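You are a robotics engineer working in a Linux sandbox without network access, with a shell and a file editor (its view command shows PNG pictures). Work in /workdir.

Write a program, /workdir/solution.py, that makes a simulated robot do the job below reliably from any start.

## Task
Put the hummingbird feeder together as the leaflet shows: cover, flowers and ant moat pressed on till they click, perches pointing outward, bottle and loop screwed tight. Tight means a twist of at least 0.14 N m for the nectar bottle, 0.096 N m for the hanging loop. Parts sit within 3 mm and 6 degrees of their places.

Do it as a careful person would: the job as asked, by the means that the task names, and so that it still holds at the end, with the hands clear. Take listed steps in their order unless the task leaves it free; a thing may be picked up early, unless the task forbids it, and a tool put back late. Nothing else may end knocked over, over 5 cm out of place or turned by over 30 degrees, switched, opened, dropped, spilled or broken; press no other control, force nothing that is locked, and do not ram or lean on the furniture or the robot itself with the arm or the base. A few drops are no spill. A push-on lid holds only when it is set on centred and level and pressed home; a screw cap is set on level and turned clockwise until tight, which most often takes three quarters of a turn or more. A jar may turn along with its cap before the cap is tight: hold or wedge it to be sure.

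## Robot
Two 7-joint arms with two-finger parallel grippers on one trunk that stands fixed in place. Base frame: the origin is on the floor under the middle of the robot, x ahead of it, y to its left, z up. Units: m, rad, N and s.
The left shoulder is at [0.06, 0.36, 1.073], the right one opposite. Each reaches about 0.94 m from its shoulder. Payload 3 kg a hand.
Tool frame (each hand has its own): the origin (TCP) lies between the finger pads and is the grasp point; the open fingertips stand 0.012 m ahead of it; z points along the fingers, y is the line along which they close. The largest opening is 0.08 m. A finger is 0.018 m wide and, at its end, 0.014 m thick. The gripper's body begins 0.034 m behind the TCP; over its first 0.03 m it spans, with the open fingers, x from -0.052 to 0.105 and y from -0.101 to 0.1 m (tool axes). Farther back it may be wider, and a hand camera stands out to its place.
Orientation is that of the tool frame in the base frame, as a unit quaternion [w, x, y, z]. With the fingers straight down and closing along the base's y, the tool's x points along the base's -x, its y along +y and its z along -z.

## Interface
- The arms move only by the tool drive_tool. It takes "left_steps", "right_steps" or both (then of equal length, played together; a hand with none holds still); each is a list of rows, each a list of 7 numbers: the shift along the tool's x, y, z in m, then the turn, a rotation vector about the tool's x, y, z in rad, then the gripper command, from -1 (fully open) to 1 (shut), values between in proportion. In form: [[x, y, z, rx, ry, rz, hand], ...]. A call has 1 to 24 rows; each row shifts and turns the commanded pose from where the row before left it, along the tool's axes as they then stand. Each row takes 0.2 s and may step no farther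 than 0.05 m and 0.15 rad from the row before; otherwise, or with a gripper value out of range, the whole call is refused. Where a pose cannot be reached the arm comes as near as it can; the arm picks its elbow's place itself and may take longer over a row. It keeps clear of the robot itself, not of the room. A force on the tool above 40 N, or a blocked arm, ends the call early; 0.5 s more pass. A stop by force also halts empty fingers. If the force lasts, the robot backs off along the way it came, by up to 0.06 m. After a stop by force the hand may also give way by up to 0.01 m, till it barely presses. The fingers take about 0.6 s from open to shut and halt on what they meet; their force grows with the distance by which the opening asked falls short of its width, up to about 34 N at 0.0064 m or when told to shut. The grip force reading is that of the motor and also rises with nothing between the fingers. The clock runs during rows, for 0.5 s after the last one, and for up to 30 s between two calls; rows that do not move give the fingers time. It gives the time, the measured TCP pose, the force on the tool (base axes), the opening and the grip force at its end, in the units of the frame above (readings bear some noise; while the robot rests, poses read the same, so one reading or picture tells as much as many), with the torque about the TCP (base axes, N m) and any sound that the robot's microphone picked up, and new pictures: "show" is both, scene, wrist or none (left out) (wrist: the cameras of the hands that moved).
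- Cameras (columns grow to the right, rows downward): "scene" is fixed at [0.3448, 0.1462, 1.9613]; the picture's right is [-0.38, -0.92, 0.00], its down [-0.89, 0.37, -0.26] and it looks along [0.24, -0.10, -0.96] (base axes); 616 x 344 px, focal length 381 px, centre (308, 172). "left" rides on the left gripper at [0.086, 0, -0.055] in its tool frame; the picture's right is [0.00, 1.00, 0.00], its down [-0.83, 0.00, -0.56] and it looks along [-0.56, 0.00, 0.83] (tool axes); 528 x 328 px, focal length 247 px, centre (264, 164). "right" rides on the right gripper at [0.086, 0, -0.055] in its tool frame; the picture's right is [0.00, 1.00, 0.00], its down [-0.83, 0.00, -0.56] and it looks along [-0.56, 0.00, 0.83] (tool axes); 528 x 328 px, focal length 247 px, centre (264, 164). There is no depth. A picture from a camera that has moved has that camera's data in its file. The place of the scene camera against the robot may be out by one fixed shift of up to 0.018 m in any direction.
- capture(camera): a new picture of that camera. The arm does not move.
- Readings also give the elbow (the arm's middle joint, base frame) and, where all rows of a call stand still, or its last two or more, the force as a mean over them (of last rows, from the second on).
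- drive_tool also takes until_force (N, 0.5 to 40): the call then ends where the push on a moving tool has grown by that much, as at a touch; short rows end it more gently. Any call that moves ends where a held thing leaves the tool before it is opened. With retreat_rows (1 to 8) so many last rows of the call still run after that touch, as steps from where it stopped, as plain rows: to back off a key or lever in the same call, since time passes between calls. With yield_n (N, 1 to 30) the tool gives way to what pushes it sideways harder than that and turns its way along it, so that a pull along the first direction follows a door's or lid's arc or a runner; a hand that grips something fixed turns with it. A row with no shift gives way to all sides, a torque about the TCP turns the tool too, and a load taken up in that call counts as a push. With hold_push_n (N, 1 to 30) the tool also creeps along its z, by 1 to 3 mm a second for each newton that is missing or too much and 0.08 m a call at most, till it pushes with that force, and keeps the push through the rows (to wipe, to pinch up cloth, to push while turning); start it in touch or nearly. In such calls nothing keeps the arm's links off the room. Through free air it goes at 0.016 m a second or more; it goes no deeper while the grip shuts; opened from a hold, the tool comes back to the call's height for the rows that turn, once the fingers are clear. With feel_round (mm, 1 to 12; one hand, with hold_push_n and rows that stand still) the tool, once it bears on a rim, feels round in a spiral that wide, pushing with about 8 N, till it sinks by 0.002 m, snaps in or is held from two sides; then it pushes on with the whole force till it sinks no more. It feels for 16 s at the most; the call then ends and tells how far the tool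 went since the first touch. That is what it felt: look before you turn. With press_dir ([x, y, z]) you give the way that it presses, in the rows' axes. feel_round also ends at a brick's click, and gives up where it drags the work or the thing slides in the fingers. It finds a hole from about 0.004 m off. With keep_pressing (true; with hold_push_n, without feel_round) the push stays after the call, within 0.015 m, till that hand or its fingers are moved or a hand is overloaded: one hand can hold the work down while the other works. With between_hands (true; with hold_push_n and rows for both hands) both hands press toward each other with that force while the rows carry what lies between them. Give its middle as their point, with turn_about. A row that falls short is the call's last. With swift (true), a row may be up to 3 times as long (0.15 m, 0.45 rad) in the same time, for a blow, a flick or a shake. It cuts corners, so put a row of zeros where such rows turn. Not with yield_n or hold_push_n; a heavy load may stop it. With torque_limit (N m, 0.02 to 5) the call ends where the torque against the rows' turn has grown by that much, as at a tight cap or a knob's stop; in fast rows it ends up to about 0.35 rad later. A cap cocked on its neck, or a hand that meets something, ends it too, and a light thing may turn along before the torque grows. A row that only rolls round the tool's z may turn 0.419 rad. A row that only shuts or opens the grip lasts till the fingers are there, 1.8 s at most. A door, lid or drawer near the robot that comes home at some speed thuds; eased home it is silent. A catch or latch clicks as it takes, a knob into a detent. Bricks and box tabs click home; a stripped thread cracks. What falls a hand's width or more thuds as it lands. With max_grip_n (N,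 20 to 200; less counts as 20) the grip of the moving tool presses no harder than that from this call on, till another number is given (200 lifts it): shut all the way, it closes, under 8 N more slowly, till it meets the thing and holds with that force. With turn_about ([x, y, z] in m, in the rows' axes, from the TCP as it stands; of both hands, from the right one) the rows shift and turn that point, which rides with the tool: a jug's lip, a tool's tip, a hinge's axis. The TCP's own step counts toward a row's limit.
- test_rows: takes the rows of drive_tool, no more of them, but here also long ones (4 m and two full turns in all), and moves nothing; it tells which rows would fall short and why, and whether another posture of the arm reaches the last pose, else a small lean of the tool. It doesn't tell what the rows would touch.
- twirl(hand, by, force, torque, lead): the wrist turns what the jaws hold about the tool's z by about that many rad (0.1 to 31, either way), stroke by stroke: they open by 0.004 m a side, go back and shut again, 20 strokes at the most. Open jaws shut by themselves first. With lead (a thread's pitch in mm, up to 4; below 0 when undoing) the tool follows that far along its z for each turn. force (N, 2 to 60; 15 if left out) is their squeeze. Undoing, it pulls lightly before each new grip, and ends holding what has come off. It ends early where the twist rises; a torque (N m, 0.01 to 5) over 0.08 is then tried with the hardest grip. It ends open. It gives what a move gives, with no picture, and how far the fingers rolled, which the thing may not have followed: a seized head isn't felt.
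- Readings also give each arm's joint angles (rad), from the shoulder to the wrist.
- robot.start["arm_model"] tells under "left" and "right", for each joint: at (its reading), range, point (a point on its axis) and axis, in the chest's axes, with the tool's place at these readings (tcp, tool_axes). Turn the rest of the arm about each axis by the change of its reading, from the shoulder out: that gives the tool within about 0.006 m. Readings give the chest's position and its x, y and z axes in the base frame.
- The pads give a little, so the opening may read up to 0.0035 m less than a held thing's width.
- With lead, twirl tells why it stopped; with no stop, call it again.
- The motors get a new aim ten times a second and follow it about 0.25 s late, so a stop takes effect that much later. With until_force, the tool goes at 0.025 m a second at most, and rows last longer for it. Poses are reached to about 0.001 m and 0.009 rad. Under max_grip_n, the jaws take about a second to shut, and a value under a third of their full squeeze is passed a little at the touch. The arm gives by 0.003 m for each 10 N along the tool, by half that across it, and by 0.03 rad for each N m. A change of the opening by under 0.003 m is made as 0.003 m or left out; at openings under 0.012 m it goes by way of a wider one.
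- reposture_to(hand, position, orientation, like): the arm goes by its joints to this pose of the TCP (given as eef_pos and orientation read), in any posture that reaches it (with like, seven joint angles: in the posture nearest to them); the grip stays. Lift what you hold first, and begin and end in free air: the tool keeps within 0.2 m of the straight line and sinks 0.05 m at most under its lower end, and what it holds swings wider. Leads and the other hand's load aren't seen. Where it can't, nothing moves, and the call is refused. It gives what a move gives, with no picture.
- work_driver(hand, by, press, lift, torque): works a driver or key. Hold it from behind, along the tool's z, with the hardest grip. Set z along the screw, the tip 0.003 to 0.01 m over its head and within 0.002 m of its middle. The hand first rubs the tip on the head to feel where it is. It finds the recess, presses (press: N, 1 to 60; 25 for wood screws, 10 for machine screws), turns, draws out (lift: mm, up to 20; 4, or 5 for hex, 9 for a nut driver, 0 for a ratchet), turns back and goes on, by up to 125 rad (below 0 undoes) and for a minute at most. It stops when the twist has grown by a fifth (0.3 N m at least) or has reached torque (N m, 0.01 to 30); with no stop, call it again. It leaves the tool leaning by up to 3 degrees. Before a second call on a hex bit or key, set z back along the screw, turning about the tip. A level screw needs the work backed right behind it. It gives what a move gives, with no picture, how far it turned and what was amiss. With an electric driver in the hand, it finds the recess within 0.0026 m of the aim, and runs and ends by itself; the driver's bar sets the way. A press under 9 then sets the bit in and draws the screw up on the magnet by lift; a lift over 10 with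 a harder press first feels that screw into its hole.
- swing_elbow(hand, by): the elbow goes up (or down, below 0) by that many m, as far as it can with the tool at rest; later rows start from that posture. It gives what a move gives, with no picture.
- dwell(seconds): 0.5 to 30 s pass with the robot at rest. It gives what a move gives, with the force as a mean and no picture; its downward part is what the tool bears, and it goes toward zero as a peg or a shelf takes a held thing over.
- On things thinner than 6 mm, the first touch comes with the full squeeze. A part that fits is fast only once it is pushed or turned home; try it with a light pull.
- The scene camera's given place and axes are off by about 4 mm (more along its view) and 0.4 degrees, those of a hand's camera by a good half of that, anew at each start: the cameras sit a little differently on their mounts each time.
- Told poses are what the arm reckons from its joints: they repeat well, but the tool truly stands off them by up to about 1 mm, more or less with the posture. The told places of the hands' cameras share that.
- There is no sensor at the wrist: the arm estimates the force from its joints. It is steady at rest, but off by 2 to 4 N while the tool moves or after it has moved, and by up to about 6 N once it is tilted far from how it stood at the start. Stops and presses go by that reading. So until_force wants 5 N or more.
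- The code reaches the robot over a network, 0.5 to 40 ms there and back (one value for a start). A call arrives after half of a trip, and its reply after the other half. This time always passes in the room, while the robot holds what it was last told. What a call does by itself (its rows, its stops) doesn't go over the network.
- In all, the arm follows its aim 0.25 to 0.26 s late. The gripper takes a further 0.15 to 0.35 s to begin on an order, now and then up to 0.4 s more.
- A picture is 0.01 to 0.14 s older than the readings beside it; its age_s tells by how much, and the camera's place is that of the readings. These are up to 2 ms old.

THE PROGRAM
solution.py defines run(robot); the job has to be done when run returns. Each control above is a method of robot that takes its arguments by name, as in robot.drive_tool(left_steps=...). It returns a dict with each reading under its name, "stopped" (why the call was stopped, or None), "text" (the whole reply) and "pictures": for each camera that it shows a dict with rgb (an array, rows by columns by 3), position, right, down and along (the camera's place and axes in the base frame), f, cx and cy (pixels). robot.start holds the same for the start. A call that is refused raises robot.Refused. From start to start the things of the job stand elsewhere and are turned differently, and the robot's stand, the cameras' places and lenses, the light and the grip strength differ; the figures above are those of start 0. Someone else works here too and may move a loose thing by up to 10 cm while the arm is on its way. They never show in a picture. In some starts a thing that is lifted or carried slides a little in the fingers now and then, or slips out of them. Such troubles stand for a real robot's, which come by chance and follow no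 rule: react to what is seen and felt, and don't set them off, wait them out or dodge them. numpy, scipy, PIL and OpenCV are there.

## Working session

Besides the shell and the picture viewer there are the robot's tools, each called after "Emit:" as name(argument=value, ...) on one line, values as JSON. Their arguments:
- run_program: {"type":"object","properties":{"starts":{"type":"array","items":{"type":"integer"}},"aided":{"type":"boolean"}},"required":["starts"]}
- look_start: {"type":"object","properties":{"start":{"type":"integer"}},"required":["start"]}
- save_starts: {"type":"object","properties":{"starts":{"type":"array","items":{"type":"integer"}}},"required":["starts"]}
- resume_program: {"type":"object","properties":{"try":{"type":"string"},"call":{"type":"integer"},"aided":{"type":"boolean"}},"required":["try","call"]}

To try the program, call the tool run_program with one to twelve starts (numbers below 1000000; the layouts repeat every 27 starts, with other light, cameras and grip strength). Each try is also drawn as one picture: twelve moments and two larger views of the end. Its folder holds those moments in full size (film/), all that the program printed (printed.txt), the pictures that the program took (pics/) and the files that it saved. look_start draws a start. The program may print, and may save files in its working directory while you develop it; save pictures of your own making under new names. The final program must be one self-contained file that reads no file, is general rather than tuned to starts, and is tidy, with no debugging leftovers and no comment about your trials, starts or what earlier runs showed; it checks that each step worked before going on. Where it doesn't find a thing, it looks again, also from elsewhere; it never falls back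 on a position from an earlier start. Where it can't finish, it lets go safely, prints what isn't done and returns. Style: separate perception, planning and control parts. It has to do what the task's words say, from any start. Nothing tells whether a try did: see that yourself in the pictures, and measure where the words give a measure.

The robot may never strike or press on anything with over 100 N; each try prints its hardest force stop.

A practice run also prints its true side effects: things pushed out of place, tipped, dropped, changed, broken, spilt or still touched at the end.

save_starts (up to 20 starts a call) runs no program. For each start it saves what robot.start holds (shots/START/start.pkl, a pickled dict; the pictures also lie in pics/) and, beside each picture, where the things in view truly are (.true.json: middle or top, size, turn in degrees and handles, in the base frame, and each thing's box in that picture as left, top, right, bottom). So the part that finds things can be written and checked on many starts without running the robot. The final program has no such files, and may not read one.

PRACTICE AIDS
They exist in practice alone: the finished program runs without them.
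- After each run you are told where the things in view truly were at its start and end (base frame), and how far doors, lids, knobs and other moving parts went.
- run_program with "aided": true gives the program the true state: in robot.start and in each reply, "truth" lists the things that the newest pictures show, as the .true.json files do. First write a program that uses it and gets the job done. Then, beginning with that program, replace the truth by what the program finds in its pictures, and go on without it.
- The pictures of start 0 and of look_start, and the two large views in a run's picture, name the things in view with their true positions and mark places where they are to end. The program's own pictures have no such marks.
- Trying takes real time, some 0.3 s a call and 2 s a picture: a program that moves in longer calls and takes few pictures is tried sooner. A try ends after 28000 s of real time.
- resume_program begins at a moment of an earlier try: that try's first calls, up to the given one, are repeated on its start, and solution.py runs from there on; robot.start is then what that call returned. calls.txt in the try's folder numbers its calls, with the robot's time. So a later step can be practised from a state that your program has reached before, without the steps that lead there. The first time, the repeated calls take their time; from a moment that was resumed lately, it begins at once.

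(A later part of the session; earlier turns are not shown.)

```bash
cd /workdir/dev; cat src/40_control.py src/50_job.py
```

```text
# ======================================================================================
# Control
# ======================================================================================

class Arm:
    """One arm with its gripper and its camera."""

    GIVE = 0.0003       # along the tool, for each newton
    STILL = [0.0] * 6

    def __init__(self, robot, side):
        self.robot, self.side, self.reach = robot, side, Reach(robot.start, side)
        self.reading = robot.start
        self.opening = FULL_OPENING     # as asked of the gripper
        self.clicked = False            # whether a click was heard since this was last cleared
        self.calibrated = False
        self.mount = np.eye(4)          # the camera's true pose in its told frame
        self.offset = np.zeros(3)       # from told positions to those of the scene

    @property
    def pose(self):
        w, *xyz = self.reading[f"{self.side}_orientation"]
        return frame(self.reading[f"{self.side}_eef_pos"] + self.offset, Rotation.from_quat([*xyz, w]).as_matrix())

    @property
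    def width(self):
        return self.reading[f"{self.side}_width"]

    @property
    def bearing(self):
        """The upward force on the tool."""
        return self.reading[f"{self.side}_wrist_force"][2]

    def look(self, top=None):
        picture = self.robot.capture(camera=self.side)["pictures"][self.side]
        axes = Rotation.from_matrix(np.c_[picture["right"], picture["down"], picture["along"]]).as_matrix()
        view = View(picture["rgb"], picture["f"], (picture["cx"], picture["cy"]),
                    frame(picture["position"] + self.offset, axes) @ self.mount,
                    [moved(self.pose, shape) for shape in finger_shapes(self.width)])
        if top:
            view.balance_on(top)
        return view

    def play(self, steps, openings=None, **options):
        """Runs steps of the tool, each with an opening of the fingers; tells why they were stopped, if they were."""
        rows = [[*map(float, step), float(np.clip(1 - 2 * opening / FULL_OPENING, -1, 1))]
                for step, opening in zip(steps, openings or itertools.repeat(self.opening))]
        for k in range(0, len(rows), 24):
            try:
                self.reading = self.robot.drive_tool(**{f"{self.side}_steps": rows[k:k + 24]}, **options)
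            except self.robot.Refused as refusal:
                raise Trouble(f"a move was refused: {refusal}") from refusal
            self.clicked |= "snap" in self.reading["text"]
            if stop := self.reading["stopped"]:
                if "left the tool" in stop:
                    raise Trouble(f"a part has slipped out of the {self.side} hand")
                return stop
        return None

    def steps(self, path, length=0.049):
        steps = []
        for start, goal in itertools.pairwise([self.pose, *path]):
            change = inverse(start) @ goal
            shift, spin = change[:3, 3], rotation_vector(change[:3, :3])
            count = math.ceil(max(np.linalg.norm(shift) / length, np.linalg.norm(spin) / 0.148, 1))
            steps += [[*shift @ rotation(spin * k / count) / count, *spin / count] for k in range(count)]
        return steps

    def follow(self, path, exact=False):
        """Goes through free air along poses, and corrects what is left at the last."""
        goal, tolerance = path[-1], (0.0003, 0.25) if exact else (0.003, 1.5)
        for _ in range(4):
            if stop := self.play(self.steps(path)):
                raise Trouble(f"the {self.side} arm was stopped: {stop}")
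            path = [goal]
            if within(self.pose, goal, *tolerance):
                return
        if not within(self.pose, goal, 0.003, 1.5):
            self.reach.shunned.append(goal)
            raise Trouble(f"the {self.side} arm falls short of its goal")

    def feel(self, goal, force, length=0.0015):
        """Goes slowly toward a pose till the push has grown by a force; tells how far short of it the tool is."""
        way = unit(goal[:3, 3] - self.pose[:3, 3])
        self.play(self.steps([goal], length), until_force=force)
        return (goal[:3, 3] - self.pose[:3, 3]) @ way

    def press(self, height, force):
        """Pushes straight down with a force, for the tool to end at a height; tells how far over it the tool is."""
        pose = self.pose
        self.feel(raised(pose, height - pose[2, 3] - self.GIVE * (force + 4)), force, 0.001)
        return self.pose[2, 3] - height

    def search(self):
        """Feels round in a spiral, pressing down, till a part that bears on a rim sinks in."""
        self.play([self.STILL] * 2, hold_push_n=10, feel_round=3, press_dir=[float(x) for x in -self.pose[2, :3]])

    def set_opening(self, opening):
        self.opening = opening
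        self.play([self.STILL])

    def close(self, width, opening):
        """Closes the fingers in small steps, so that they meet a thing of some width gently, and on to an opening."""
        openings = [*np.arange(self.opening - 0.0035, max(width - 0.005, opening + 0.003, 0.012), -0.0035), opening]
        self.opening = opening
        self.play([self.STILL] * len(openings), openings)

    def grip(self, width):
        """Shuts the fingers on a thing; tells whether it has about this width."""
        self.close(width, 0)
        return self.holds(width)

    def holds(self, width):
        return max(width - 0.007, 0.0008) < self.width < width + 0.003

    def screw(self, angle, press):
        """Turns clockwise about the tool's axis while pressing along it."""
        count = math.ceil(max(angle / 11, 4))
        turning = [[0, 0, 0, 0, 0, math.radians(angle) / count]] * count
        if stop := self.play([self.STILL] * 4 + turning, hold_push_n=press):
            raise Trouble(f"the {self.side} arm was stopped: {stop}")

    def unhand(self, opening, press):
        """Lets go after a pressing turn, and takes back what the press has wound up."""
        self.set_opening(opening)
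        self.play([[0, 0, -2 * self.GIVE * press - 0.004, 0, 0, 0]])


Load = namedtuple("Load", "arm part grasp origin")      # the origin is the tool's pose at the pick


class Job:
    # Places of a hand from its shoulder: ahead, inward, up.
    STATIONS = ((0.42, -0.04, 0.10), (0.60, -0.04, 0.14), (0.60, 0.21, 0.14), (0.42, 0.21, 0.10))
    MORE_STATIONS = ((0.33, 0.08, 0.16), (0.50, -0.12, 0.18), (0.66, 0.08, 0.15), (0.52, 0.36, 0.16))
    PARKING = (0.36, -0.05, 0.09)
    MOST_SETBACKS = 8       # while one part is put in its place
    MOST_STEPS = 200
    MOST_SKEW = 3           # that is left to a perch

    def __init__(self, robot):
        self.arms = {side: Arm(robot, side) for side in ("left", "right")}
        self.scene = self.planner = self.load = None
        self.active = None      # the arm that is out of its parking place
        self.witness = None     # the arm that has just measured the feeder
        self.screwed = 0.0      # how far the part that was last put on has been screwed
        self.tight = []
        self.unchecked = []     # the perches that the work may have jolted
        self.setbacks = Counter()       # by the number of parts that were in place

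    # ------------------------------------------------------------ the order of work

    def assemble(self):
        for _ in range(self.MOST_STEPS):
            try:
                if not self.advance():
                    return
            except Trouble as trouble:
                self.recover(trouble)
        raise Trouble("the work makes no headway")

    def undone(self):
        """The kinds of parts that are not yet all in place and tight."""
        return [kind for kind in KINDS if not self.scene or len(self.scene.fitted(kind)) < kind.count
                or kind in TOP_GRIPS and self.scene.fitted(kind)[0] not in self.tight]

    def advance(self):
        """Does the next step of the leaflet; tells whether there was one."""
        if self.scene is None:
            self.survey()
        if self.scene.site is None:
            self.scene.site = self.planner.choose_site()
        doubtful, undone = [part for part in self.scene.loose if part.doubtful], self.undone()
        if doubtful:
            self.inspect(doubtful[0])
        elif self.unchecked:
            self.trim(self.unchecked.pop())
        elif undone and self.scene.lying(undone[0]):
            self.carry_out(self.planner.next_move(undone[0]))
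        elif undone:
            self.tighten(self.scene.fitted(undone[0])[0])
        else:
            self.park()
            return False
        return True

    def recover(self, trouble):
        """Empties the hand and takes stock again."""
        stage = len(self.scene.feeder) if self.scene else 0
        while self.setbacks[stage] < self.MOST_SETBACKS:
            self.setbacks[stage] += 1
            print(f"Setback: {trouble}. Looking again.")
            try:
                self.let_go()
                self.survey()
                return
            except Trouble as further:
                trouble = further
        raise trouble

    def let_go(self):
        """Puts back what is held, opens the hand and draws it away."""
        arm = self.active
        if arm is None:
            return
        arm.play([arm.STILL] * 5)       # emptied fingers take a moment to shut
        if self.load and arm.holds(self.load.grasp.width):
            arm.play(arm.steps([raised(arm.pose, 0.03)]))
            self.travel(arm, raised(self.load.origin, Planner.HOVER))
            arm.feel(self.load.origin, 7, 0.003)
        self.load = None
        arm.set_opening(min(arm.width + 0.012, FULL_OPENING) if arm.opening == 0 else arm.opening)
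        if self.scene and arm.pose[2, 3] < self.scene.top.height + 0.24:
            arm.play(arm.steps([backed(arm.pose, 0.05)]))
        self.park()

    # ------------------------------------------------------------ getting about

    def travel(self, arm, goal, opening=None):
        if self.active is not arm:
            self.park()
        self.active = arm
        arm.opening = opening or arm.opening
        if self.scene is None:
            arm.follow(arm.reach.between(arm.pose, goal))
            return
        boxes, carried = gripper_boxes(opening or arm.width), [self.load.part] if self.load else []
        if self.load:
            points = moved(inverse(self.load.grasp.pose), self.load.part.kind.points)
            boxes = np.r_[boxes, [np.c_[points.min(axis=0), points.max(axis=0)]]]
        arm.follow(self.planner.obstacles(*carried).route(arm.reach, arm.pose, goal, boxes, bool(carried)) or [goal])

    def park(self):
        if self.active:
            self.travel(self.active, self.active.reach.station(*self.PARKING), FULL_OPENING)
        self.active = None

    # ------------------------------------------------------------ looking

    def survey(self):
        """Finds everything from above, and from more places if something is missing."""
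        views, self.witness = [], None
        for stations in (self.STATIONS, self.MORE_STATIONS):
            for arm in self.arms.values():
                for station in stations:
                    self.travel(arm, arm.reach.station(*station), FULL_OPENING)
                    views.append(arm.look())
            try:
                if self.scene is None or self.scene.site is None:
                    self.scene = Scene(find_top(views))
                    self.planner = Planner(self.scene, [arm.reach for arm in self.arms.values()])
            except Trouble:
                if stations is self.MORE_STATIONS:
                    raise
                continue
            self.scene.take_stock(views)
            if not self.scene.missing():
                return
        if self.scene.site is None:
            raise Trouble(f"not in sight: {', '.join(kind.name for kind in self.scene.missing())}")
        self.scene.find_strays(views)

    def look_from(self, arm, poses):
        views = []
        for pose in poses:
            self.travel(arm, pose, FULL_OPENING)
            views.append(arm.look(self.scene.top))
        return views

    def inspect(self, part):
        """Looks at a part from several sides, with the arm that is nearer unless the other sees much more of it."""
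        arm, poses = max(((arm, self.planner.viewpoints(arm.reach, part)) for arm in self.arms.values()),
                         key=lambda choice: len(choice[1]) + 2 * choice[0].calibrated
                         - 5 * apart(choice[0].reach.shoulder, part.middle))
        self.scene.inspect(self.look_from(arm, poses[::2] if len(poses) > 6 else poses), part)

    def calibrate(self, arm):
        """Measures how the camera sits on the hand, and the height of the top, from views all about a big part."""
        scene = self.scene
        targets = scene.fitted(COVER) or scene.fitted(BASE) or scene.lying(COVER) + scene.lying(BASE)
        target, poses = max(((part, self.planner.viewpoints(arm.reach, part) * (not part.askew)) for part in targets),
                            key=lambda choice: len(choice[1]))
        if len(poses) < 5:
            return False
        views = self.look_from(arm, poses)
        with contextlib.suppress(Trouble):      # a camera that is far off its told place fits only all views together
            (scene.measure if target in scene.loose else scene.measure_feeder)(views[0], target)
        fit = fit_outlines(views, [target], scene.others(target), target.pose, (0.01, 0.01, 0.005, 0, 0, 0),
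                           (8, 5, 3, 2, 2), (0.002,) * 3 + (0.005,) * 3)
        if fit.support < 0.5:
            raise Trouble(f"the {target.kind.name} is not where it was")
        arm.mount, arm.calibrated = arm.mount @ fit.mount, True
        arm.offset = arm.offset - fit.motion[2, 3] * Z
        return True

    def look_at_feeder(self, arm):
        cover = self.scene.fitted(COVER)[0]
        for view in self.look_from(arm, self.planner.viewpoints(arm.reach, cover)[:1]):
            self.scene.measure_feeder(view, cover)
        self.witness = arm

    def check_load(self, view):
        """Measures how the held part sits between the fingers."""
        arm, part, grasp, _ = self.load
        part.pose = arm.pose @ inverse(grasp.pose)
        part.pose = measure_held(view, part, arm.pose, self.scene.others(part))
        self.load = self.load._replace(grasp=grasp._replace(pose=inverse(part.pose) @ arm.pose))

    # ------------------------------------------------------------ moving a part

    def carry_out(self, move):
        arm, part = self.arms[move.reach.side], move.part
        if not arm.calibrated and self.calibrate(arm):
            return
        if move.seated and part.kind is BOTTLE and self.witness is not arm:     # once held, it hides the feeder
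            self.look_at_feeder(arm)
            return
        expected, part.doubtful = part.pose, True       # till the move has come to a good end
        self.travel(arm, backed(expected @ move.grasp.pose, Planner.STANDOFF), move.grasp.opening)
        try:
            self.scene.measure(arm.look(self.scene.top), part)
        except Trouble:
            arm.reach.shunned.append(expected @ move.grasp.pose)
            raise
        if not (within(expected, part.pose, 0.015, 20) and self.planner.allows(move)):
            part.doubtful = False
            return
        self.pick(arm, part, move.grasp)
        self.travel(arm, raised(move.goal @ move.grasp.pose, Planner.HOVER))
        if move.seated and part.kind is not BASE:
            self.seat(move.goal)
        else:
            self.lay(move.goal)
        if move.seated:
            self.scene.count_in(part)
            self.screwed = 0.0
            if part.kind is FLOWER and not self.scene.lying(FLOWER):
                self.unchecked = self.scene.fitted(PERCH)
        self.release()
        if move.seated:
            self.scene.confirm(arm.look(self.scene.top), part)
        elif part.askew:        # how it has toppled remains to be seen
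            part.pose = part.kind.laid(part.pose, self.scene.top.height)
        else:
            part.pose = part.kind.laid(part.pose, self.scene.top.height)
            self.scene.measure(arm.look(self.scene.top), part)
            part.doubtful = False

    @staticmethod
    def approach(arm, tool, part):
        """Brings the open fingers along the tool's axis round a part."""
        arm.follow([backed(tool, 0.06), backed(tool, 0.035)], exact=True)
        if arm.feel(tool, 8, 0.004) > 0.003 and arm.feel(tool, 8) > 0.003:
            arm.reach.shunned.append(tool)
            raise Trouble(f"something is in the way at the {part.kind.name}")

    def pick(self, arm, part, grasp):
        tool = part.pose @ grasp.pose
        self.approach(arm, tool, part)
        if not arm.grip(grasp.width):
            arm.reach.shunned.append(tool)
            raise Trouble(f"the fingers missed the {part.kind.name}")
        miss = inverse(tool) @ arm.pose     # of this, the pads take out what lies across them
        held = grasp.pose @ frame(miss[:3, 3] * (X + Z), rotation(rotation_vector(miss[:3, :3]) * Y))
        self.load = Load(arm, part, grasp._replace(pose=held), arm.pose)
        arm.follow([raised(arm.pose, 0.02)])

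    def lay(self, goal):
        arm, part, grasp, _ = self.load
        tool = goal @ grasp.pose
        arm.follow([raised(tool, 0.03)], exact=True)
        if arm.feel(tool, 6, 0.003) > 0.004 and arm.feel(tool, 7) > 0.014:
            raise Trouble(f"something is in the way of the {part.kind.name}")
        part.pose = goal

    def seat(self, goal):
        """Puts the held part onto the one that takes it, and presses it home if it is one that clicks."""
        arm, part = self.load.arm, self.load.part
        joint = JOINTS[part.kind]
        onto = self.scene.fitted(joint.onto)[0]
        seat = inverse(onto.pose) @ goal
        for _ in range(3):
            view = arm.look(self.scene.top)
            self.check_load(view)
            self.scene.measure_feeder(view, onto, [part])
            goal = onto.pose @ seat
            tool = goal @ self.load.grasp.pose
            if not self.planner.leaves_room(part, arm.reach, tool, self.load.grasp.opening):
                raise Trouble(f"the {part.kind.name} cannot be seated as it is held")
            arm.follow([raised(tool, joint.lead + 0.008)], exact=True)
            if self.insert(arm, tool[2, 3], joint):
                part.pose = goal
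                return
            arm.follow([raised(arm.pose, 0.012), raised(tool, Planner.HOVER)])
        raise Trouble(f"the {part.kind.name} does not go on")

    @staticmethod
    def insert(arm, height, joint):
        """Lowers the tool to the height at which the part is home; tells whether the part went on."""
        arm.clicked, rest = False, height + joint.rest
        if all(arm.press(rest, force) > joint.entry - joint.rest for force in (6, 9)):
            arm.search()
            if arm.pose[2, 3] > height + joint.entry and not arm.clicked:
                return False
        if not joint.clicks:
            if arm.press(rest, 9) > 0.0015:
                arm.press(rest, 16)
            return True
        for force in (14, 21, 28, 34):
            if not arm.clicked:
                arm.press(height, force)
        return arm.clicked

    def release(self):
        arm, _, grasp, _ = self.load
        self.load = None
        arm.set_opening(grasp.opening)
        arm.follow([backed(arm.pose, 0.05)])

    def trim(self, perch):
        """Looks whether a perch still points straight out, and turns it back between the open fingers if not."""
        scene = self.scene
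        reach, grasp = self.planner.nudging(perch)
        for _ in range(4 if reach else 0):
            arm = self.arms[reach.side]
            self.travel(arm, backed(turned(perch.pose, -scene.skew(perch)) @ grasp.pose, Planner.STANDOFF), grasp.opening)
            scene.confirm(arm.look(scene.top), perch)
            if abs(scene.skew(perch)) < self.MOST_SKEW:
                return
            perch.pose = turned(perch.pose, -scene.skew(perch))
            self.approach(arm, perch.pose @ grasp.pose, perch)
            arm.close(grasp.width, grasp.width + 0.0006)
            arm.set_opening(grasp.opening)
            arm.follow([backed(arm.pose, Planner.STANDOFF)])

    # ------------------------------------------------------------ screwing

    def tighten(self, part):
        """Screws a part on from above. It is tight when the whole feeder, pressed onto the top, turns along."""
        scene, kind, joint = self.scene, part.kind, JOINTS[part.kind]
        onto, top_grip, full = scene.fitted(joint.onto)[0], TOP_GRIPS[kind], 360 * joint.turns
        while self.screwed < full + 720:
            reach, tool = self.planner.screwing(part, self.active and self.active.reach)
            arm = self.arms[reach.side]
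            self.travel(arm, raised(tool, 0.035), top_grip.opening)
            scene.measure_feeder(arm.look(scene.top), scene.feeder[0])
            tool = shifted(tool, (part.position - tool[:3, 3]) * (1, 1, 0))
            arm.follow([raised(tool, 0.03)], exact=True)
            if arm.feel(tool, 8, 0.004) > 0.003 and arm.feel(tool, 8) > 0.003:
                raise Trouble(f"something is in the way at the {kind.name}")
            if not arm.grip(top_grip.width):
                raise Trouble(f"the fingers missed the {kind.name}")
            try:
                run_up = 15 * int(np.clip((full - 45 - self.screwed) // 15, 0, 12))
                for angle in [run_up] * (run_up > 0) + [15] * (12 - run_up // 15):
                    arm.screw(angle, joint.press)
                    slip = -scene.measure_feeder(arm.look(scene.top), scene.feeder[0])
                    self.screwed += angle - slip
                    height = seats(kind)[0][2, 3] - joint.depth * min(self.screwed / full, 1)
                    part.pose = turned(part.pose, slip - angle)
                    part.pose[2, 3] = onto.position[2] + height
                    if angle == 15 and slip > 6 and arm.bearing > 0.7 * joint.press:
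                        self.tight.append(part)
                        self.unchecked = scene.fitted(PERCH) if kind is LOOP else []
                        return
            finally:
                arm.unhand(top_grip.opening, joint.press)
                arm.follow([raised(frame(tool[:3, 3], arm.pose[:3, :3]), 0.035)])
        raise Trouble(f"the {kind.name} does not come tight")


def run(robot):
    job = Job(robot)
    try:
        job.assemble()
    except Trouble as trouble:
        undone = ", ".join(kind.name for kind in job.undone())
        print(f"Giving up: {trouble}. Not done: {undone or 'clearing the hands'}.")
        try:
            job.let_go()
        except Trouble as further:
            print(f"The hands are not clear: {further}.")
    else:
        print("The feeder is put together.")
```

```bash
cd /workdir/dev; for f in tail.py build.py ld.py st.py t6.py b1.py b2.py verdict.py lg.py; do echo "#### $f"; cat $f; done; ls; ls ../runs
```

```text
#### tail.py


# ---- development logging
import pickle, time, base64, traceback
LOG = dict(calls=0, job=None, truth=[], n=0, t0=time.time())
RESUME = None
def P(*a):
    line = ' '.join(map(str, ('[%d]' % LOG['calls'], *a)))
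    with open('log.txt', 'a') as f: f.write(line + '\n')
    if a[0].startswith(('DONE', 'GAVE', 'not clear')): print(line)
class Spy:
    def __init__(s, robot): s.r = robot; s.start = robot.start; s.Refused = robot.Refused
    def __getattr__(s, name):
        def call(**k):
            r = getattr(s.r, name)(**k); LOG['calls'] += 1
            if name == 'capture':
                LOG['truth'] = r.get('truth', []); LOG['n'] += 1
            else:
                extra = [l[:170] for l in r['text'].split('\n') if not l.startswith(('clock', 'left_', 'right_', 'chest', 'left joints', 'right joints')) and 'changed by as much' not in l and not l.startswith('stops so far')]
                if extra: P('   text', extra)
                for h in ('left', 'right'):
                    if h + '_steps' in k and LOG['job']:
                        arm = LOG['job'].arms[h]; w, *xyz = r[h + '_orientation']; R = Rotation.from_quat([*xyz, w]).as_matrix()
                        e = arm.reach.posture(np.array(r[h + '_eef_pos']), R[:, 2]).elbow - r[h + '_elbow']
                        if np.linalg.norm(e) > 0.12: P('   elbow off', h, e.round(2))
            return r
        return call
def truth_error(part):
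    T = [t for t in LOG['truth'] if part.kind.name in t['name']]
    if not T: return ''
    c = moved(part.pose, (part.kind.points.min(0) + part.kind.points.max(0)) / 2)
    t = min(T, key=lambda t: np.linalg.norm(c - t['centre']))
    ref = part.pose[:3, 0] if part.pose[2, 2] > 0.8 else part.footing[:3, 0]
    yaw = t['yaw'] + {FLOWER: -90, BOTTLE: 180, LOOP: -90 if part.pose[2, 2] < 0.8 else 0}.get(part.kind, 0)
    return 'err %s yaw %.1f tilt %.0f/%d' % (((c - t['centre']) * 1e3).round(1), wrapped(azimuth(ref) - yaw, 90 if part.kind is COVER else part.kind.symmetry or 1), angle_between(part.pose[:3, 2], Z), t['tilt'])
_fit = fit_outlines
def fit_outlines(views, parts, others, pivot, *a, **k):
    f = _fit(views, parts, others, pivot, *a, **k); LOG.setdefault('fits', []).append('%.2f/%d' % (f.support, f.points)); return f
def fits(): return ' '.join(LOG.pop('fits', [])[-3:])
def dump(tag, *objects):
    out = []
    for o in objects:
        if isinstance(o, View): o = ('view', LOG['n'], o.focal, o.centre, o.camera, o.fingers, o.white, cv2.imencode('.png', o.rgb)[1])
        elif isinstance(o, Part): o = ('part', kn(o.kind), o.pose)
        elif isinstance(o, Scene): o = ('scene', (o.top.pose, *o.top.size, o.top.leaflet), [(kn(p.kind), p.pose) for p in o.loose], [(p.kind.name, p.pose) for p in o.feeder], o.site)
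        out.append(o)
    pickle.dump((out, LOG['truth']), open('d%04d_%s.pkl' % (LOG['calls'], tag), 'wb'))
def wrap(cls, name, before=None, after=None):
    f = getattr(cls, name); static = isinstance(cls.__dict__[name], staticmethod)
    def g(*a, **k):
        if before: before(*a, **k)
        try: r = f(*a, **k)
        except Trouble as e: P('  !', name, e, fits()); raise
        if after: after(r, *a, **k)
        return r
    setattr(cls, name, staticmethod(g) if static else g)
def kn(k): return k.name + '#' * k.variants.index(k)
def state(job):
    s = job.scene
    return dict(top=(s.top.pose, *s.top.size, s.top.leaflet), loose=[(kn(p.kind), p.pose) for p in s.loose], feeder=[(p.kind.name, p.pose) for p in s.feeder], site=s.site,
                arms={h: (a.opening, a.calibrated, a.mount, a.offset) for h, a in job.arms.items()}, active=job.active and job.active.side,
                screwed=job.screwed, tight=[p.kind.name for p in job.tight], calls=LOG['calls'])
wrap(Job, 'advance', lambda job: job.scene and pickle.dump(state(job), open('s%04d.pkl' % LOG['calls'], 'wb')))
wrap(Job, 'carry_out', lambda job, m: P('MOVE', m.reach.side, kn(m.part.kind), 'seat' if m.seated else 'lay', 'cost %.1f' % m.cost, m.part.middle[:2].round(3), '->', m.goal[:2, 3].round(3), 'pitch %.0f' % angle_between((m.part.pose @ m.grasp.pose)[:3, 2], -Z), 't%.0f' % (time.time() - LOG['t0'])))
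wrap(Job, 'calibrate', None, lambda r, job, arm: P(' calib', arm.side, arm.calibrated, (arm.mount[:3, 3] * 1e3).round(1), (rotation_vector(arm.mount[:3, :3]) * 1e3).round(1), 'top %.4f' % (job.scene.top.height - arm.offset[2]), fits()))
wrap(Scene, 'take_stock', lambda s, views: dump('stock', s, *views), lambda r, s, views: P(' stock', 'top %.3f' % s.top.height, ' '.join('%s%s' % (p.kind.name[:3], p.middle[:2].round(2)) for p in s.loose), fits()[:0]))
wrap(Scene, 'measure', lambda s, v, p: dump('measure', s, v, p), lambda r, s, v, p: P(' measure', kn(p.kind), truth_error(p), fits()))
wrap(Scene, 'measure_feeder', lambda s, v, g, held=(): dump('feeder', s, v, g, *held), lambda r, s, v, g, held=(): P(' feeder', g.kind.name, 'turn %.1f' % r, g.position.round(4), truth_error(g), fits()))
wrap(Scene, 'confirm', None, lambda r, s, v, p: P(' confirm', truth_error(p), 'rel %.1f' % wrapped(azimuth(p.pose[:3, 0]) - azimuth(s.feeder[0].pose[:3, 0]), 90), fits()))
def _held0(job, view):
    arm, part, grasp, _ = job.load; LOG['g'] = grasp.pose; part.pose = arm.pose @ inverse(grasp.pose); dump('held', job.scene, view, part, arm.pose)
def _held1(r, job, view):
    c = inverse(job.load.grasp.pose) @ LOG['g']
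    P(' held', (c[:3, 3] * 1e3).round(1), np.degrees(rotation_vector(c[:3, :3])).round(1), 'w', job.load.arm.width, truth_error(job.load.part), fits())
wrap(Job, 'check_load', _held0, _held1)
wrap(Arm, 'press', None, lambda r, arm, h, f: P('  press', f, '%.1f' % (r * 1e3), arm.clicked))
wrap(Arm, 'search', None, lambda r, arm: P('  search', 'z %.4f' % arm.pose[2, 3], arm.clicked))
wrap(Arm, 'screw', None, lambda r, arm, a, p: P('  screw', a, 'z %.4f' % arm.pose[2, 3], 'F', arm.bearing))
def run(robot):
    job = LOG['job'] = Job(Spy(robot))
    if RESUME:
        d = pickle.loads(base64.b64decode(RESUME)); K = {kn(v): v for k in KINDS for v in k.variants}; s = job.scene = Scene(Top(*d['top'])); LOG['calls'] = d['calls']
        s.loose, s.feeder, s.site = [Part(K[n], p) for n, p in d['loose']], [Part(K[n], p) for n, p in d['feeder']], d['site']
        job.planner = Planner(s, [a.reach for a in job.arms.values()]); job.active = job.arms.get(d['active'])
        for h, a in job.arms.items(): a.opening, a.calibrated, a.mount, a.offset = d['arms'][h]
        job.screwed = d['screwed']; job.tight = [p for p in s.feeder if p.kind.name in d['tight']]
    try:
        job.assemble(); P('DONE setbacks', job.setbacks.total(), 't%.0f' % (time.time() - LOG['t0']))
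    except Trouble as trouble:
        P('GAVE UP', trouble)
        try: job.let_go()
        except Trouble as e: P('not clear', e)
#### build.py
import glob,sys,base64
src=''.join(open(f).read() for f in sorted(glob.glob('/workdir/dev/src/*.py')))
open('/workdir/dev/prog.py','w').write(src.rstrip()+'\n')
if len(sys.argv)>1:
    tail=open(sys.argv[1]).read() if sys.argv[1]!='final' else ''
    if len(sys.argv)>2: tail=tail.replace('RESUME = None','RESUME = %r'%base64.b64encode(open(sys.argv[2],'rb').read()))
    open('/workdir/solution.py','w').write(src.rstrip()+'\n'+tail)
#### ld.py
import sys,glob,pickle,time; sys.path.insert(0,'/workdir/dev')
from prog import *
from sheet import sheet
K={k.name+'#'*i:v for k in KINDS for i,v in enumerate(k.variants)}
def load(f):
    objs,truth=pickle.load(open(f,'rb')); out=[]; scene=None
    for o in objs:
        if isinstance(o,tuple) and o[0]=='scene':
            scene=Scene(Top(*o[1])); scene.loose=[Part(K[n],p) for n,p in o[2]]; scene.feeder=[Part(K[n],p) for n,p in o[3]]; scene.site=o[4]; o=scene
        elif isinstance(o,tuple) and o[0]=='view':
            v=View(cv2.imdecode(o[7],1),o[2],o[3]+0.5,o[4],o[5]); v.white=o[6]; o=v
        elif isinstance(o,tuple) and o[0]=='part':
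            o=next(p for p in scene.loose+scene.feeder if p.kind is K[o[1]] and np.allclose(p.pose,o[2]))
        out.append(o)
    return out,truth
def overlay(v,parts,scale=2):
    im=cv2.resize(v.rgb,None,fx=scale,fy=scale,interpolation=cv2.INTER_CUBIC); im=(255*(im/255.)**0.75).astype(np.uint8)
    for p in parts:
        solids=p.solids()
        for col in {s.colour for s in solids if s.sharp}:
            try: _,px,_=outline(v,[s for s in solids if s.colour==col])
            except Exception: continue
            for q in (px*scale+(scale-1)/2).round().astype(int)[::2]:
                if 0<=q[0]<im.shape[1] and 0<=q[1]<im.shape[0]: im[q[1],q[0]]=(0,255,255)
    return im
if __name__=='__main__':
    run=sys.argv[1]; ims=[]; scale=2 if len(sys.argv)<5 else 1
    for n in sys.argv[2:]:
        for f in sorted(glob.glob(f'/workdir/runs/{run}/d{int(n):04d}_*.pkl'))[-1:]:
            o,t=load(f); ims+=[overlay(v,o[0].feeder+o[0].loose,scale) for v in o if isinstance(v,View)]
    sheet(ims,1 if scale==2 and len(ims)<3 else 2,'/workdir/dev/a.png',1 if len(ims)<7 else 0.5 if scale==2 else 1)
#### st.py
from ld import *
def state(run,n):
    d=pickle.load(open(f'/workdir/runs/{run}/s{n:04d}.pkl','rb')); s=Scene(Top(*d['top']))
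    s.loose,s.feeder,s.site=[Part(K[n],p) for n,p in d['loose']],[Part(K[n],p) for n,p in d['feeder']],d['site']
    num=int(run.split('start')[1]); st=pickle.load(open(f'/workdir/shots/{num%27}/start.pkl','rb'))
    return s,Planner(s,[Reach(st,h) for h in ('left','right')])
def draw(s,extra=(),name='a.png',scale=1300):
    top=s.top; W,H=int((top.size[1]+0.2)*scale),int((top.size[0]+0.2)*scale); im=np.full((H,W,3),255,np.uint8)
    px=lambda p:np.c_[(top.size[1]+0.1-top.local(p)[:,1])*scale,(top.size[0]+0.1-top.local(p)[:,0])*scale].astype(np.int32)
    cv2.polylines(im,[px(moved(top.pose,np.array([[0,0,0],[top.size[0],0,0],[*top.size,0],[0,top.size[1],0]])))],True,(0,0,0))
    cv2.polylines(im,[px(top.leaflet)],True,(120,120,120))
    col={'red':(220,0,0),'black':(0,0,0),'yellow':(220,180,0),'green':(0,150,0),'clear':(100,160,255),'metal':(90,90,90)}
    for p in s.feeder+s.loose+list(extra):
        for so in p.solids(): cv2.polylines(im,[cv2.convexHull(px(so.points))],True,col[so.colour])
    if s.site is not None: cv2.circle(im,tuple(px(s.site[None])[0].tolist()),int(0.112*scale),(200,200,200))
    cv2.imwrite('/workdir/dev/'+name,im[...,::-1]); return im
#### t6.py
import sys,time,pickle,json,glob; sys.path.insert(0,'/workdir/dev')
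from t1 import *
import os; QUICK=os.environ.get('Q')
def layout(s):
    st=pickle.load(open(f'/workdir/shots/{s}/start.pkl','rb')); T={}
    for f in glob.glob(f'/workdir/shots/{s}/pics/*.true.json'):
        for t in json.load(open(f))['things']: T[(t['name'],tuple(t['centre']))]=t
    T=list(T.values()); L=[t['centre'] for t in T if 'leaflet' in t['name']]
    L=np.array(L[0] if L else {3:(0.87,0.06,0),5:(0.92,0.16,0),17:(0.92,0.06,0)}[s])*(1,1,0)+0.885*Z
    leaf=L+np.array([(-0.097,-0.214,0),(-0.097,0.214,0),(0.1,0.214,0.27),(0.1,-0.214,0.27)])
    sc=Scene(Top(frame(L+(-0.307,-0.683 if s not in(17,22) else -0.66,0)),0.42,0.905,leaf))
    for t in T:
        a=truth_foot(t)
        if a: sc.loose.append(Part(a[0],frame((*a[1][:2],0.885))@turn(Z,a[2])@a[0].rest))
    return st,sc
def simulate(s,sc,st,verbose=False):
    R=[Reach(st,h) for h in ('left','right')]; pl=Planner(sc,R); t0=time.time(); pl.works_out=(lambda site:True) if QUICK else pl.works_out; sc.site=pl.choose_site(); log=[]
    at={r:r.station(0.36,-0.05,0.09) for r in R}; worst=0
    for kind in KINDS:
        while sc.lying(kind):
            t=time.time()
            try: m=pl.next_move(kind)
            except Trouble as e: log.append('FAIL '+str(e)); print(s,sc.site[:2].round(2),' '.join(log)); return False
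            worst=max(worst,time.time()-t)
            log.append('%s%s%s%.1f'%(m.reach.side[0].upper(),m.part.kind.name[:3],'>' if m.seated else '~',m.cost))
            g=m.part.pose@m.grasp.pose; boxes=gripper_boxes(m.grasp.opening); pts=moved(inverse(m.grasp.pose),m.part.kind.points)
            try:
                pl.obstacles().route(m.reach,at[m.reach],backed(g,0.075),boxes)
                pl.obstacles(m.part).route(m.reach,raised(g,0.02),raised(m.goal@m.grasp.pose,0.055),np.r_[boxes,[np.c_[pts.min(0),pts.max(0)]]])
            except Trouble as e: log.append('NOROUTE')
            at[m.reach]=backed(m.goal@m.grasp.pose,0.05); m.part.pose=m.goal
            if m.seated: sc.loose.remove(m.part); sc.feeder.append(m.part)
            if len(log)>35: print(s,'LOOPING',log); return False
    print(s,sc.site[:2].round(2),[r.side[0] for r in pl.serving(sc.site)],' '.join(log),'| %.0fs %.1f'%(time.time()-t0,worst),flush=True); return True
if __name__=='__main__':
    for s in map(int,sys.argv[1:]): st,sc=layout(s); simulate(s,sc,st)
#### b1.py
from ld import *
import sys
def crops(run,n,centre,size=0.085,px=300,gamma=0.7):
    o,t=load(f'/workdir/runs/{run}/d{n:04d}_stock.pkl'); s=o[0]; ims=[]
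    for v in o[1:]:
        c=v.project(np.array([centre]))[0]; r=size*v.focal/v.local(np.array([centre]))[0,2]
        if not v.shows(c[None])[0]: continue
        M=np.array([[px/2/r,0,px/2-c[0]*px/2/r],[0,px/2/r,px/2-c[1]*px/2/r]])
        ims.append((255*(cv2.warpAffine(v.rgb,M,(px,px),flags=cv2.INTER_CUBIC)/255.)**gamma).astype(np.uint8))
    return ims,t
if __name__=='__main__':
    a,t=crops('035_start2',82,(0.678,-0.264,0.9)); print([ (x['name'],x['centre'],x['yaw'],x['tilt'],x['size']) for x in t if 'perch' in x['name']])
    b,t=crops('035_start5',161,(0.724,-0.211,0.9)); print([ (x['name'],x['centre'],x['yaw'],x['tilt'],x['size']) for x in t if 'perch' in x['name']])
    sheet(a[:8]+b[:8],4,'/workdir/dev/a.png',1)
#### b2.py
from ld import *
def crop(v,centre,size,px=400,parts=(),gamma=0.6):
    c=v.project(np.array([centre]))[0]; r=size*v.focal/v.local(np.array([centre]))[0,2]; k=px/2/r
    M=np.array([[k,0,px/2-c[0]*k],[0,k,px/2-c[1]*k]])
    im=(255*(cv2.warpAffine(v.rgb,M,(px,px),flags=cv2.INTER_CUBIC)/255.)**gamma).astype(np.uint8)
    for p in parts:
        solids=p.solids()
        for col in {s.colour for s in solids if s.sharp}:
            try: _,q,_=outline(v,[s for s in solids if s.colour==col])
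            except Exception: continue
            for x in ((q-c)*k+px/2).round().astype(int): cv2.circle(im,tuple(x.tolist()),1,(0,255,255),-1)
    return im
if __name__=='__main__':
    ims=[]
    for run,a,b in (('035_start14',526,536),('035_start18',None,500),('035_start8',None,514)):
        fs=sorted(glob.glob(f'/workdir/runs/{run}/d*_measure.pkl')); f=[x for x in fs if int(x[-16:-12])<b][-1]
        o,t=load(f); ims.append(crop(o[1],o[2].middle,0.03))
        o,t=load(f'/workdir/runs/{run}/d{b:04d}_held.pkl'); s,v,p,tool=o
        p.pose=measure_held(v,p,tool,s.others(p))
        ims.append(crop(v,p.position,0.035)); ims.append(crop(v,p.position-0.01*Z,0.05,parts=[p,s.feeder[-1]]))
    sheet(ims,3,'/workdir/dev/a.png',1)
#### verdict.py
"""usage: verdict.py RUN...  short account of tries from their logs"""
import sys,glob,re
for run in sys.argv[1:]:
    for d in sorted(glob.glob(f'/workdir/runs/{run}*')):
        try: L=open(d+'/log.txt').read().split('\n')
        except OSError: continue
        moves=' '.join('%s%s%s'%(m[1][0].upper(),m[2][:3],'>' if m[3]=='seat' else '~') for l in L if (m:=re.search(r'MOVE (\w+) (\w+) (\w+)',l)))
        print(d.split('/')[-1],moves,'| held',sum(' held ' in l for l in L))
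        last=None
        for l in L:
            if ('!' in l and ' advance' not in l) or 'DONE' in l or 'GAVE' in l or ('text' in l and l.count('snap')==0) or 'elbow' in l:
                key=l.split(']',1)[1][:14]
                if key!=last: print('    ',l[:210])
                last=key
#### lg.py
import sys,re
run,a,b=sys.argv[1],int(sys.argv[2]),int(sys.argv[3])
for l in open(f'/workdir/runs/{run}/log.txt'):
    n=int(l[1:l.index(']')])
    if a<=n<=b and 'advance' not in l: print(re.sub(r' +',' ',l.rstrip())[:170])
a.png
a1.py
a2.py
a3.py
b.png
b1.py
b2.py
b3.py
build.py
c1.py
c2.py
caps.py
crop.py
d1.py
d2.py
d3.py
d4.py
d5.py
e1.py
e2.py
e3.py
e4.py
e5.py
e6.py
e7.py
e8.py
e9.py
ed.py
f1.py
fit0.py
g1.py
g2.py
g3.py
g4.py
g5.py
h1.py
h2.py
h3.py
ld.py
lg.py
lib0.py
lib1.py
m1.py
m2.py
m3.py
m4.py
m5.py
o0.txt
o1.py
o1.txt
o2.txt
prog.py
r1.py
r2.py
r3.py
scene0.png
scene1.png
scene2.png
sheet.py
src
src_bak1
src_bak2
src_bak3
st.py
sv.py
t1.py
t2.py
t3.py
t4.py
t5.py
t6.py
t7.py
t8.py
tab.py
tail.py
v1.py
v2.py
v3.py
v4.py
v5.py
v6.py
verdict.py
x1.pkl
x1.py
x2.pkl
x2.py
x3.pkl
x3.py
x3full.py
x4.py
x5.pkl
x5.py
y1.py
y2.py
002_start1
004_start0
005_start0
006_start0
007_start0
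008_start0
009_start0
010_start0
011_start0
012_start0
013_start0
014_start0
015_start0
016_start0
017_start0
018_start0
019_start0
020_start0
021_start0
021_start11
021_start12
021_start13
021_start17
021_start19
021_start20
021_start22
021_start25
021_start3
021_start4
021_start8
022_start8
023_start8
024_start0
025_start0
026_start1
026_start2
026_start3
026_start4
027_start4
028_start3
029_start1
029_start2
029_start3
029_start4
030_start1
030_start11
030_start12
030_start13
030_start3
030_start4
030_start6
030_start7
030_start8
030_start9
031_start6
032_start12
033_start12
034_start17
035_start0
035_start1
035_start10
035_start14
035_start15
035_start16
035_start17
035_start18
035_start2
035_start4
035_start5
035_start8
```

```bash
cd /workdir/dev; sed -n 240,290p src/30_planning.py; cat t1.py | head -30; cat ed.py; cat sheet.py
```

```text
def deepest(pose, opening, tip_height, cloud, width=None):
    """A tool's pose drawn back till it clears the ground and a part on it; None if that leaves nothing to hold.

    With a width, the fingers must also be free to close on that width.
    """
    boxes = gripper_boxes(opening)
    lows = box_bounds(pose, boxes)[0][:, 2]
    least = max(max(tip_height - lows[:2].min(), 0.0045 - lows[2:].min()) / -pose[2, 2], -0.002)
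    for back in np.arange(least, 0.0105, 0.002):
        local = moved(inverse(backed(pose, back)), cloud)
        if box_distances(local, boxes[4:7]).min() >= 0.002 and (width is None or min(
                box_distances(local, fingers[:4]).min() for fingers in (boxes, gripper_boxes(width + 0.003))) > 0):
            return backed(pose, back)
    return None


def grasps_at(kind, holds):
    """The grasps of a part that lies as it should, the cheapest first."""
    found, cloud = [], moved(kind.rest, kind.cloud)
    for hold in holds:
        for facing, pitch, roll in itertools.product(hold.facings, PITCHES, hold.rolls):
            opening = hold.width + (0.011 if roll else 0.015)
            pose = tool_pose(hold.point, facing, pitch, roll) @ frame(hold.corner * np.sign(pitch) * X)
            if (pose := deepest(pose, opening, hold.tip_height, cloud)) is not None:
                fits = pitch in hold.fitting_pitches and abs(roll) <= 15 * (kind is BOTTLE)
                cost = hold.cost + 0.03 * abs(pitch + 20 * (fits and kind in (BOTTLE, LOOP))) + 0.05 * abs(roll)
                found.append(Grasp(inverse(kind.rest) @ pose, opening, hold.width, cost, fits))
    return sorted(found, key=lambda grasp: grasp.cost)


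@cache
def grasps(kind):
    return grasps_at(kind, HOLDS[kind])


def pinches(part):
    """The grasps of a part that lies any way up, or where the usual ones do not get at it; the cheapest first."""
    grounded = Part(part.kind, raised(part.pose, -moved(part.pose, part.kind.points)[:, 2].min()))
    found, cloud = [], grounded.cloud
    for (point, line, width), way, pitch, offset, back in itertools.product(
            PINCHES[part.kind], (1, -1), PITCHES, (0, 0.005, -0.005), (0, 0.006)):
        across, opening = way * part.pose[:3, :3] @ line, width + 0.011
        roll = angle_between(across, Z) - 90
        pose = tool_pose(moved(grounded.pose, point), azimuth(across) + 90, pitch, roll) @ frame((offset, 0, -back))
        if abs(roll) < 40 and (pose := deepest(pose, opening, 0.0012, cloud, width)) is not None:
            shift = moved(inverse(pose) @ grounded.pose, point)     # of the point from the middle of the pads
            if shift[2] < 0.0105:
                cost = 0.015 * abs(pitch) + 0.04 * abs(roll) + 100 * np.linalg.norm(shift) + (width < 0.006)
                found.append(Grasp(inverse(grounded.pose) @ pose, opening, width, cost, False))
    return sorted(found, key=lambda grasp: grasp.cost)

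import sys,time; sys.path.insert(0,'/workdir/dev')
from sv import *
from prog import *
def mkview(p,r=None,h=None):
    r=r or p['reply']; h=h or p['hand']; q=r[h+'_orientation']
    tool=frame(r[h+'_eef_pos'],Rotation.from_quat([*q[1:],q[0]]).as_matrix())
    return View(p['rgb'],p['f'],(p['cx'],p['cy']),frame(p['position'],np.c_[p['right'],p['down'],p['along']]),[moved(tool,s) for s in finger_shapes(r[h+'_width'])])
def truth_foot(t):
    k=[k for k in KINDS if k.name in t['name']]
    if not k: return None
    k=k[0]; c=np.array(t['centre']); yaw=t['yaw']
    if k is PERCH: c=c-polar(0.011,yaw)
    if k is FLOWER: yaw-=90
    if k is BOTTLE: yaw+=180
    if k is LOOP: yaw-=90
    return k,c,yaw
def report(parts,T):
    out=[]
    for t in T:
        a=truth_foot(t)
        if not a: continue
        k,c,yaw=a; cand=[p for p in parts if p.kind is k]
        if not cand: out.append(k.name+':MISSING'); continue
        p=min(cand,key=lambda p:apart(p.footing[:3,3],c)); f=p.footing
        out.append('%s:%.0f,%.0f'%(k.name[:3],1000*apart(f[:3,3],c),wrapped(azimuth(f[:3,0])-yaw,k.symmetry) if k.symmetry else 0))
    return ' '.join(sorted(out))
if __name__=='__main__':
  for s in STARTS:
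    P,T=survey(s); V=[mkview(p) for p in P]; L=np.array([t for t in T if 'leaflet' in t['name']][0]['centre']); t0=time.time()
    top=find_top(V); t1=time.time()
def sub(path, old, new, count=1):
    path='/workdir/dev/'+path; s=open(path).read()
    assert s.count(old)>=1, ('missing', path, old[:60])
    assert count!=1 or s.count(old)==1, ('ambiguous', path, old[:60])
    open(path,'w').write(s.replace(old,new))
def between(path, start, end, new):
    """replace from start up to (not including) end"""
    path='/workdir/dev/'+path; s=open(path).read()
    assert s.count(start)==1, ('start', s.count(start), start[:60]); i=s.index(start); j=s.index(end,i+len(start)) if end else len(s)
    open(path,'w').write(s[:i]+new+s[j:])
import pickle,sys,numpy as np,cv2
def sheet(ims,cols,out,scale=1):
    h=max(i.shape[0] for i in ims);w=max(i.shape[1] for i in ims)
    rows=(len(ims)+cols-1)//cols
    S=np.zeros((rows*h,cols*w,3),np.uint8)
    for k,i in enumerate(ims):
        S[k//cols*h:k//cols*h+i.shape[0],k%cols*w:k%cols*w+i.shape[1]]=i
    if scale!=1: S=cv2.resize(S,None,fx=scale,fy=scale,interpolation=cv2.INTER_CUBIC)
    cv2.imwrite(out,S[...,::-1])
if __name__=='__main__':
    for g in range(3):
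        ims=[]
        for s in range(g*9,g*9+9):
            d=pickle.load(open(f'shots/{s}/start.pkl','rb'))
            im=d['pictures']['scene']['rgb'].copy()
            cv2.putText(im,str(s),(5,20),0,0.7,(0,255,0),2)
            ims.append(im)
        sheet(ims,3,f'dev/scene{g}.png')
```

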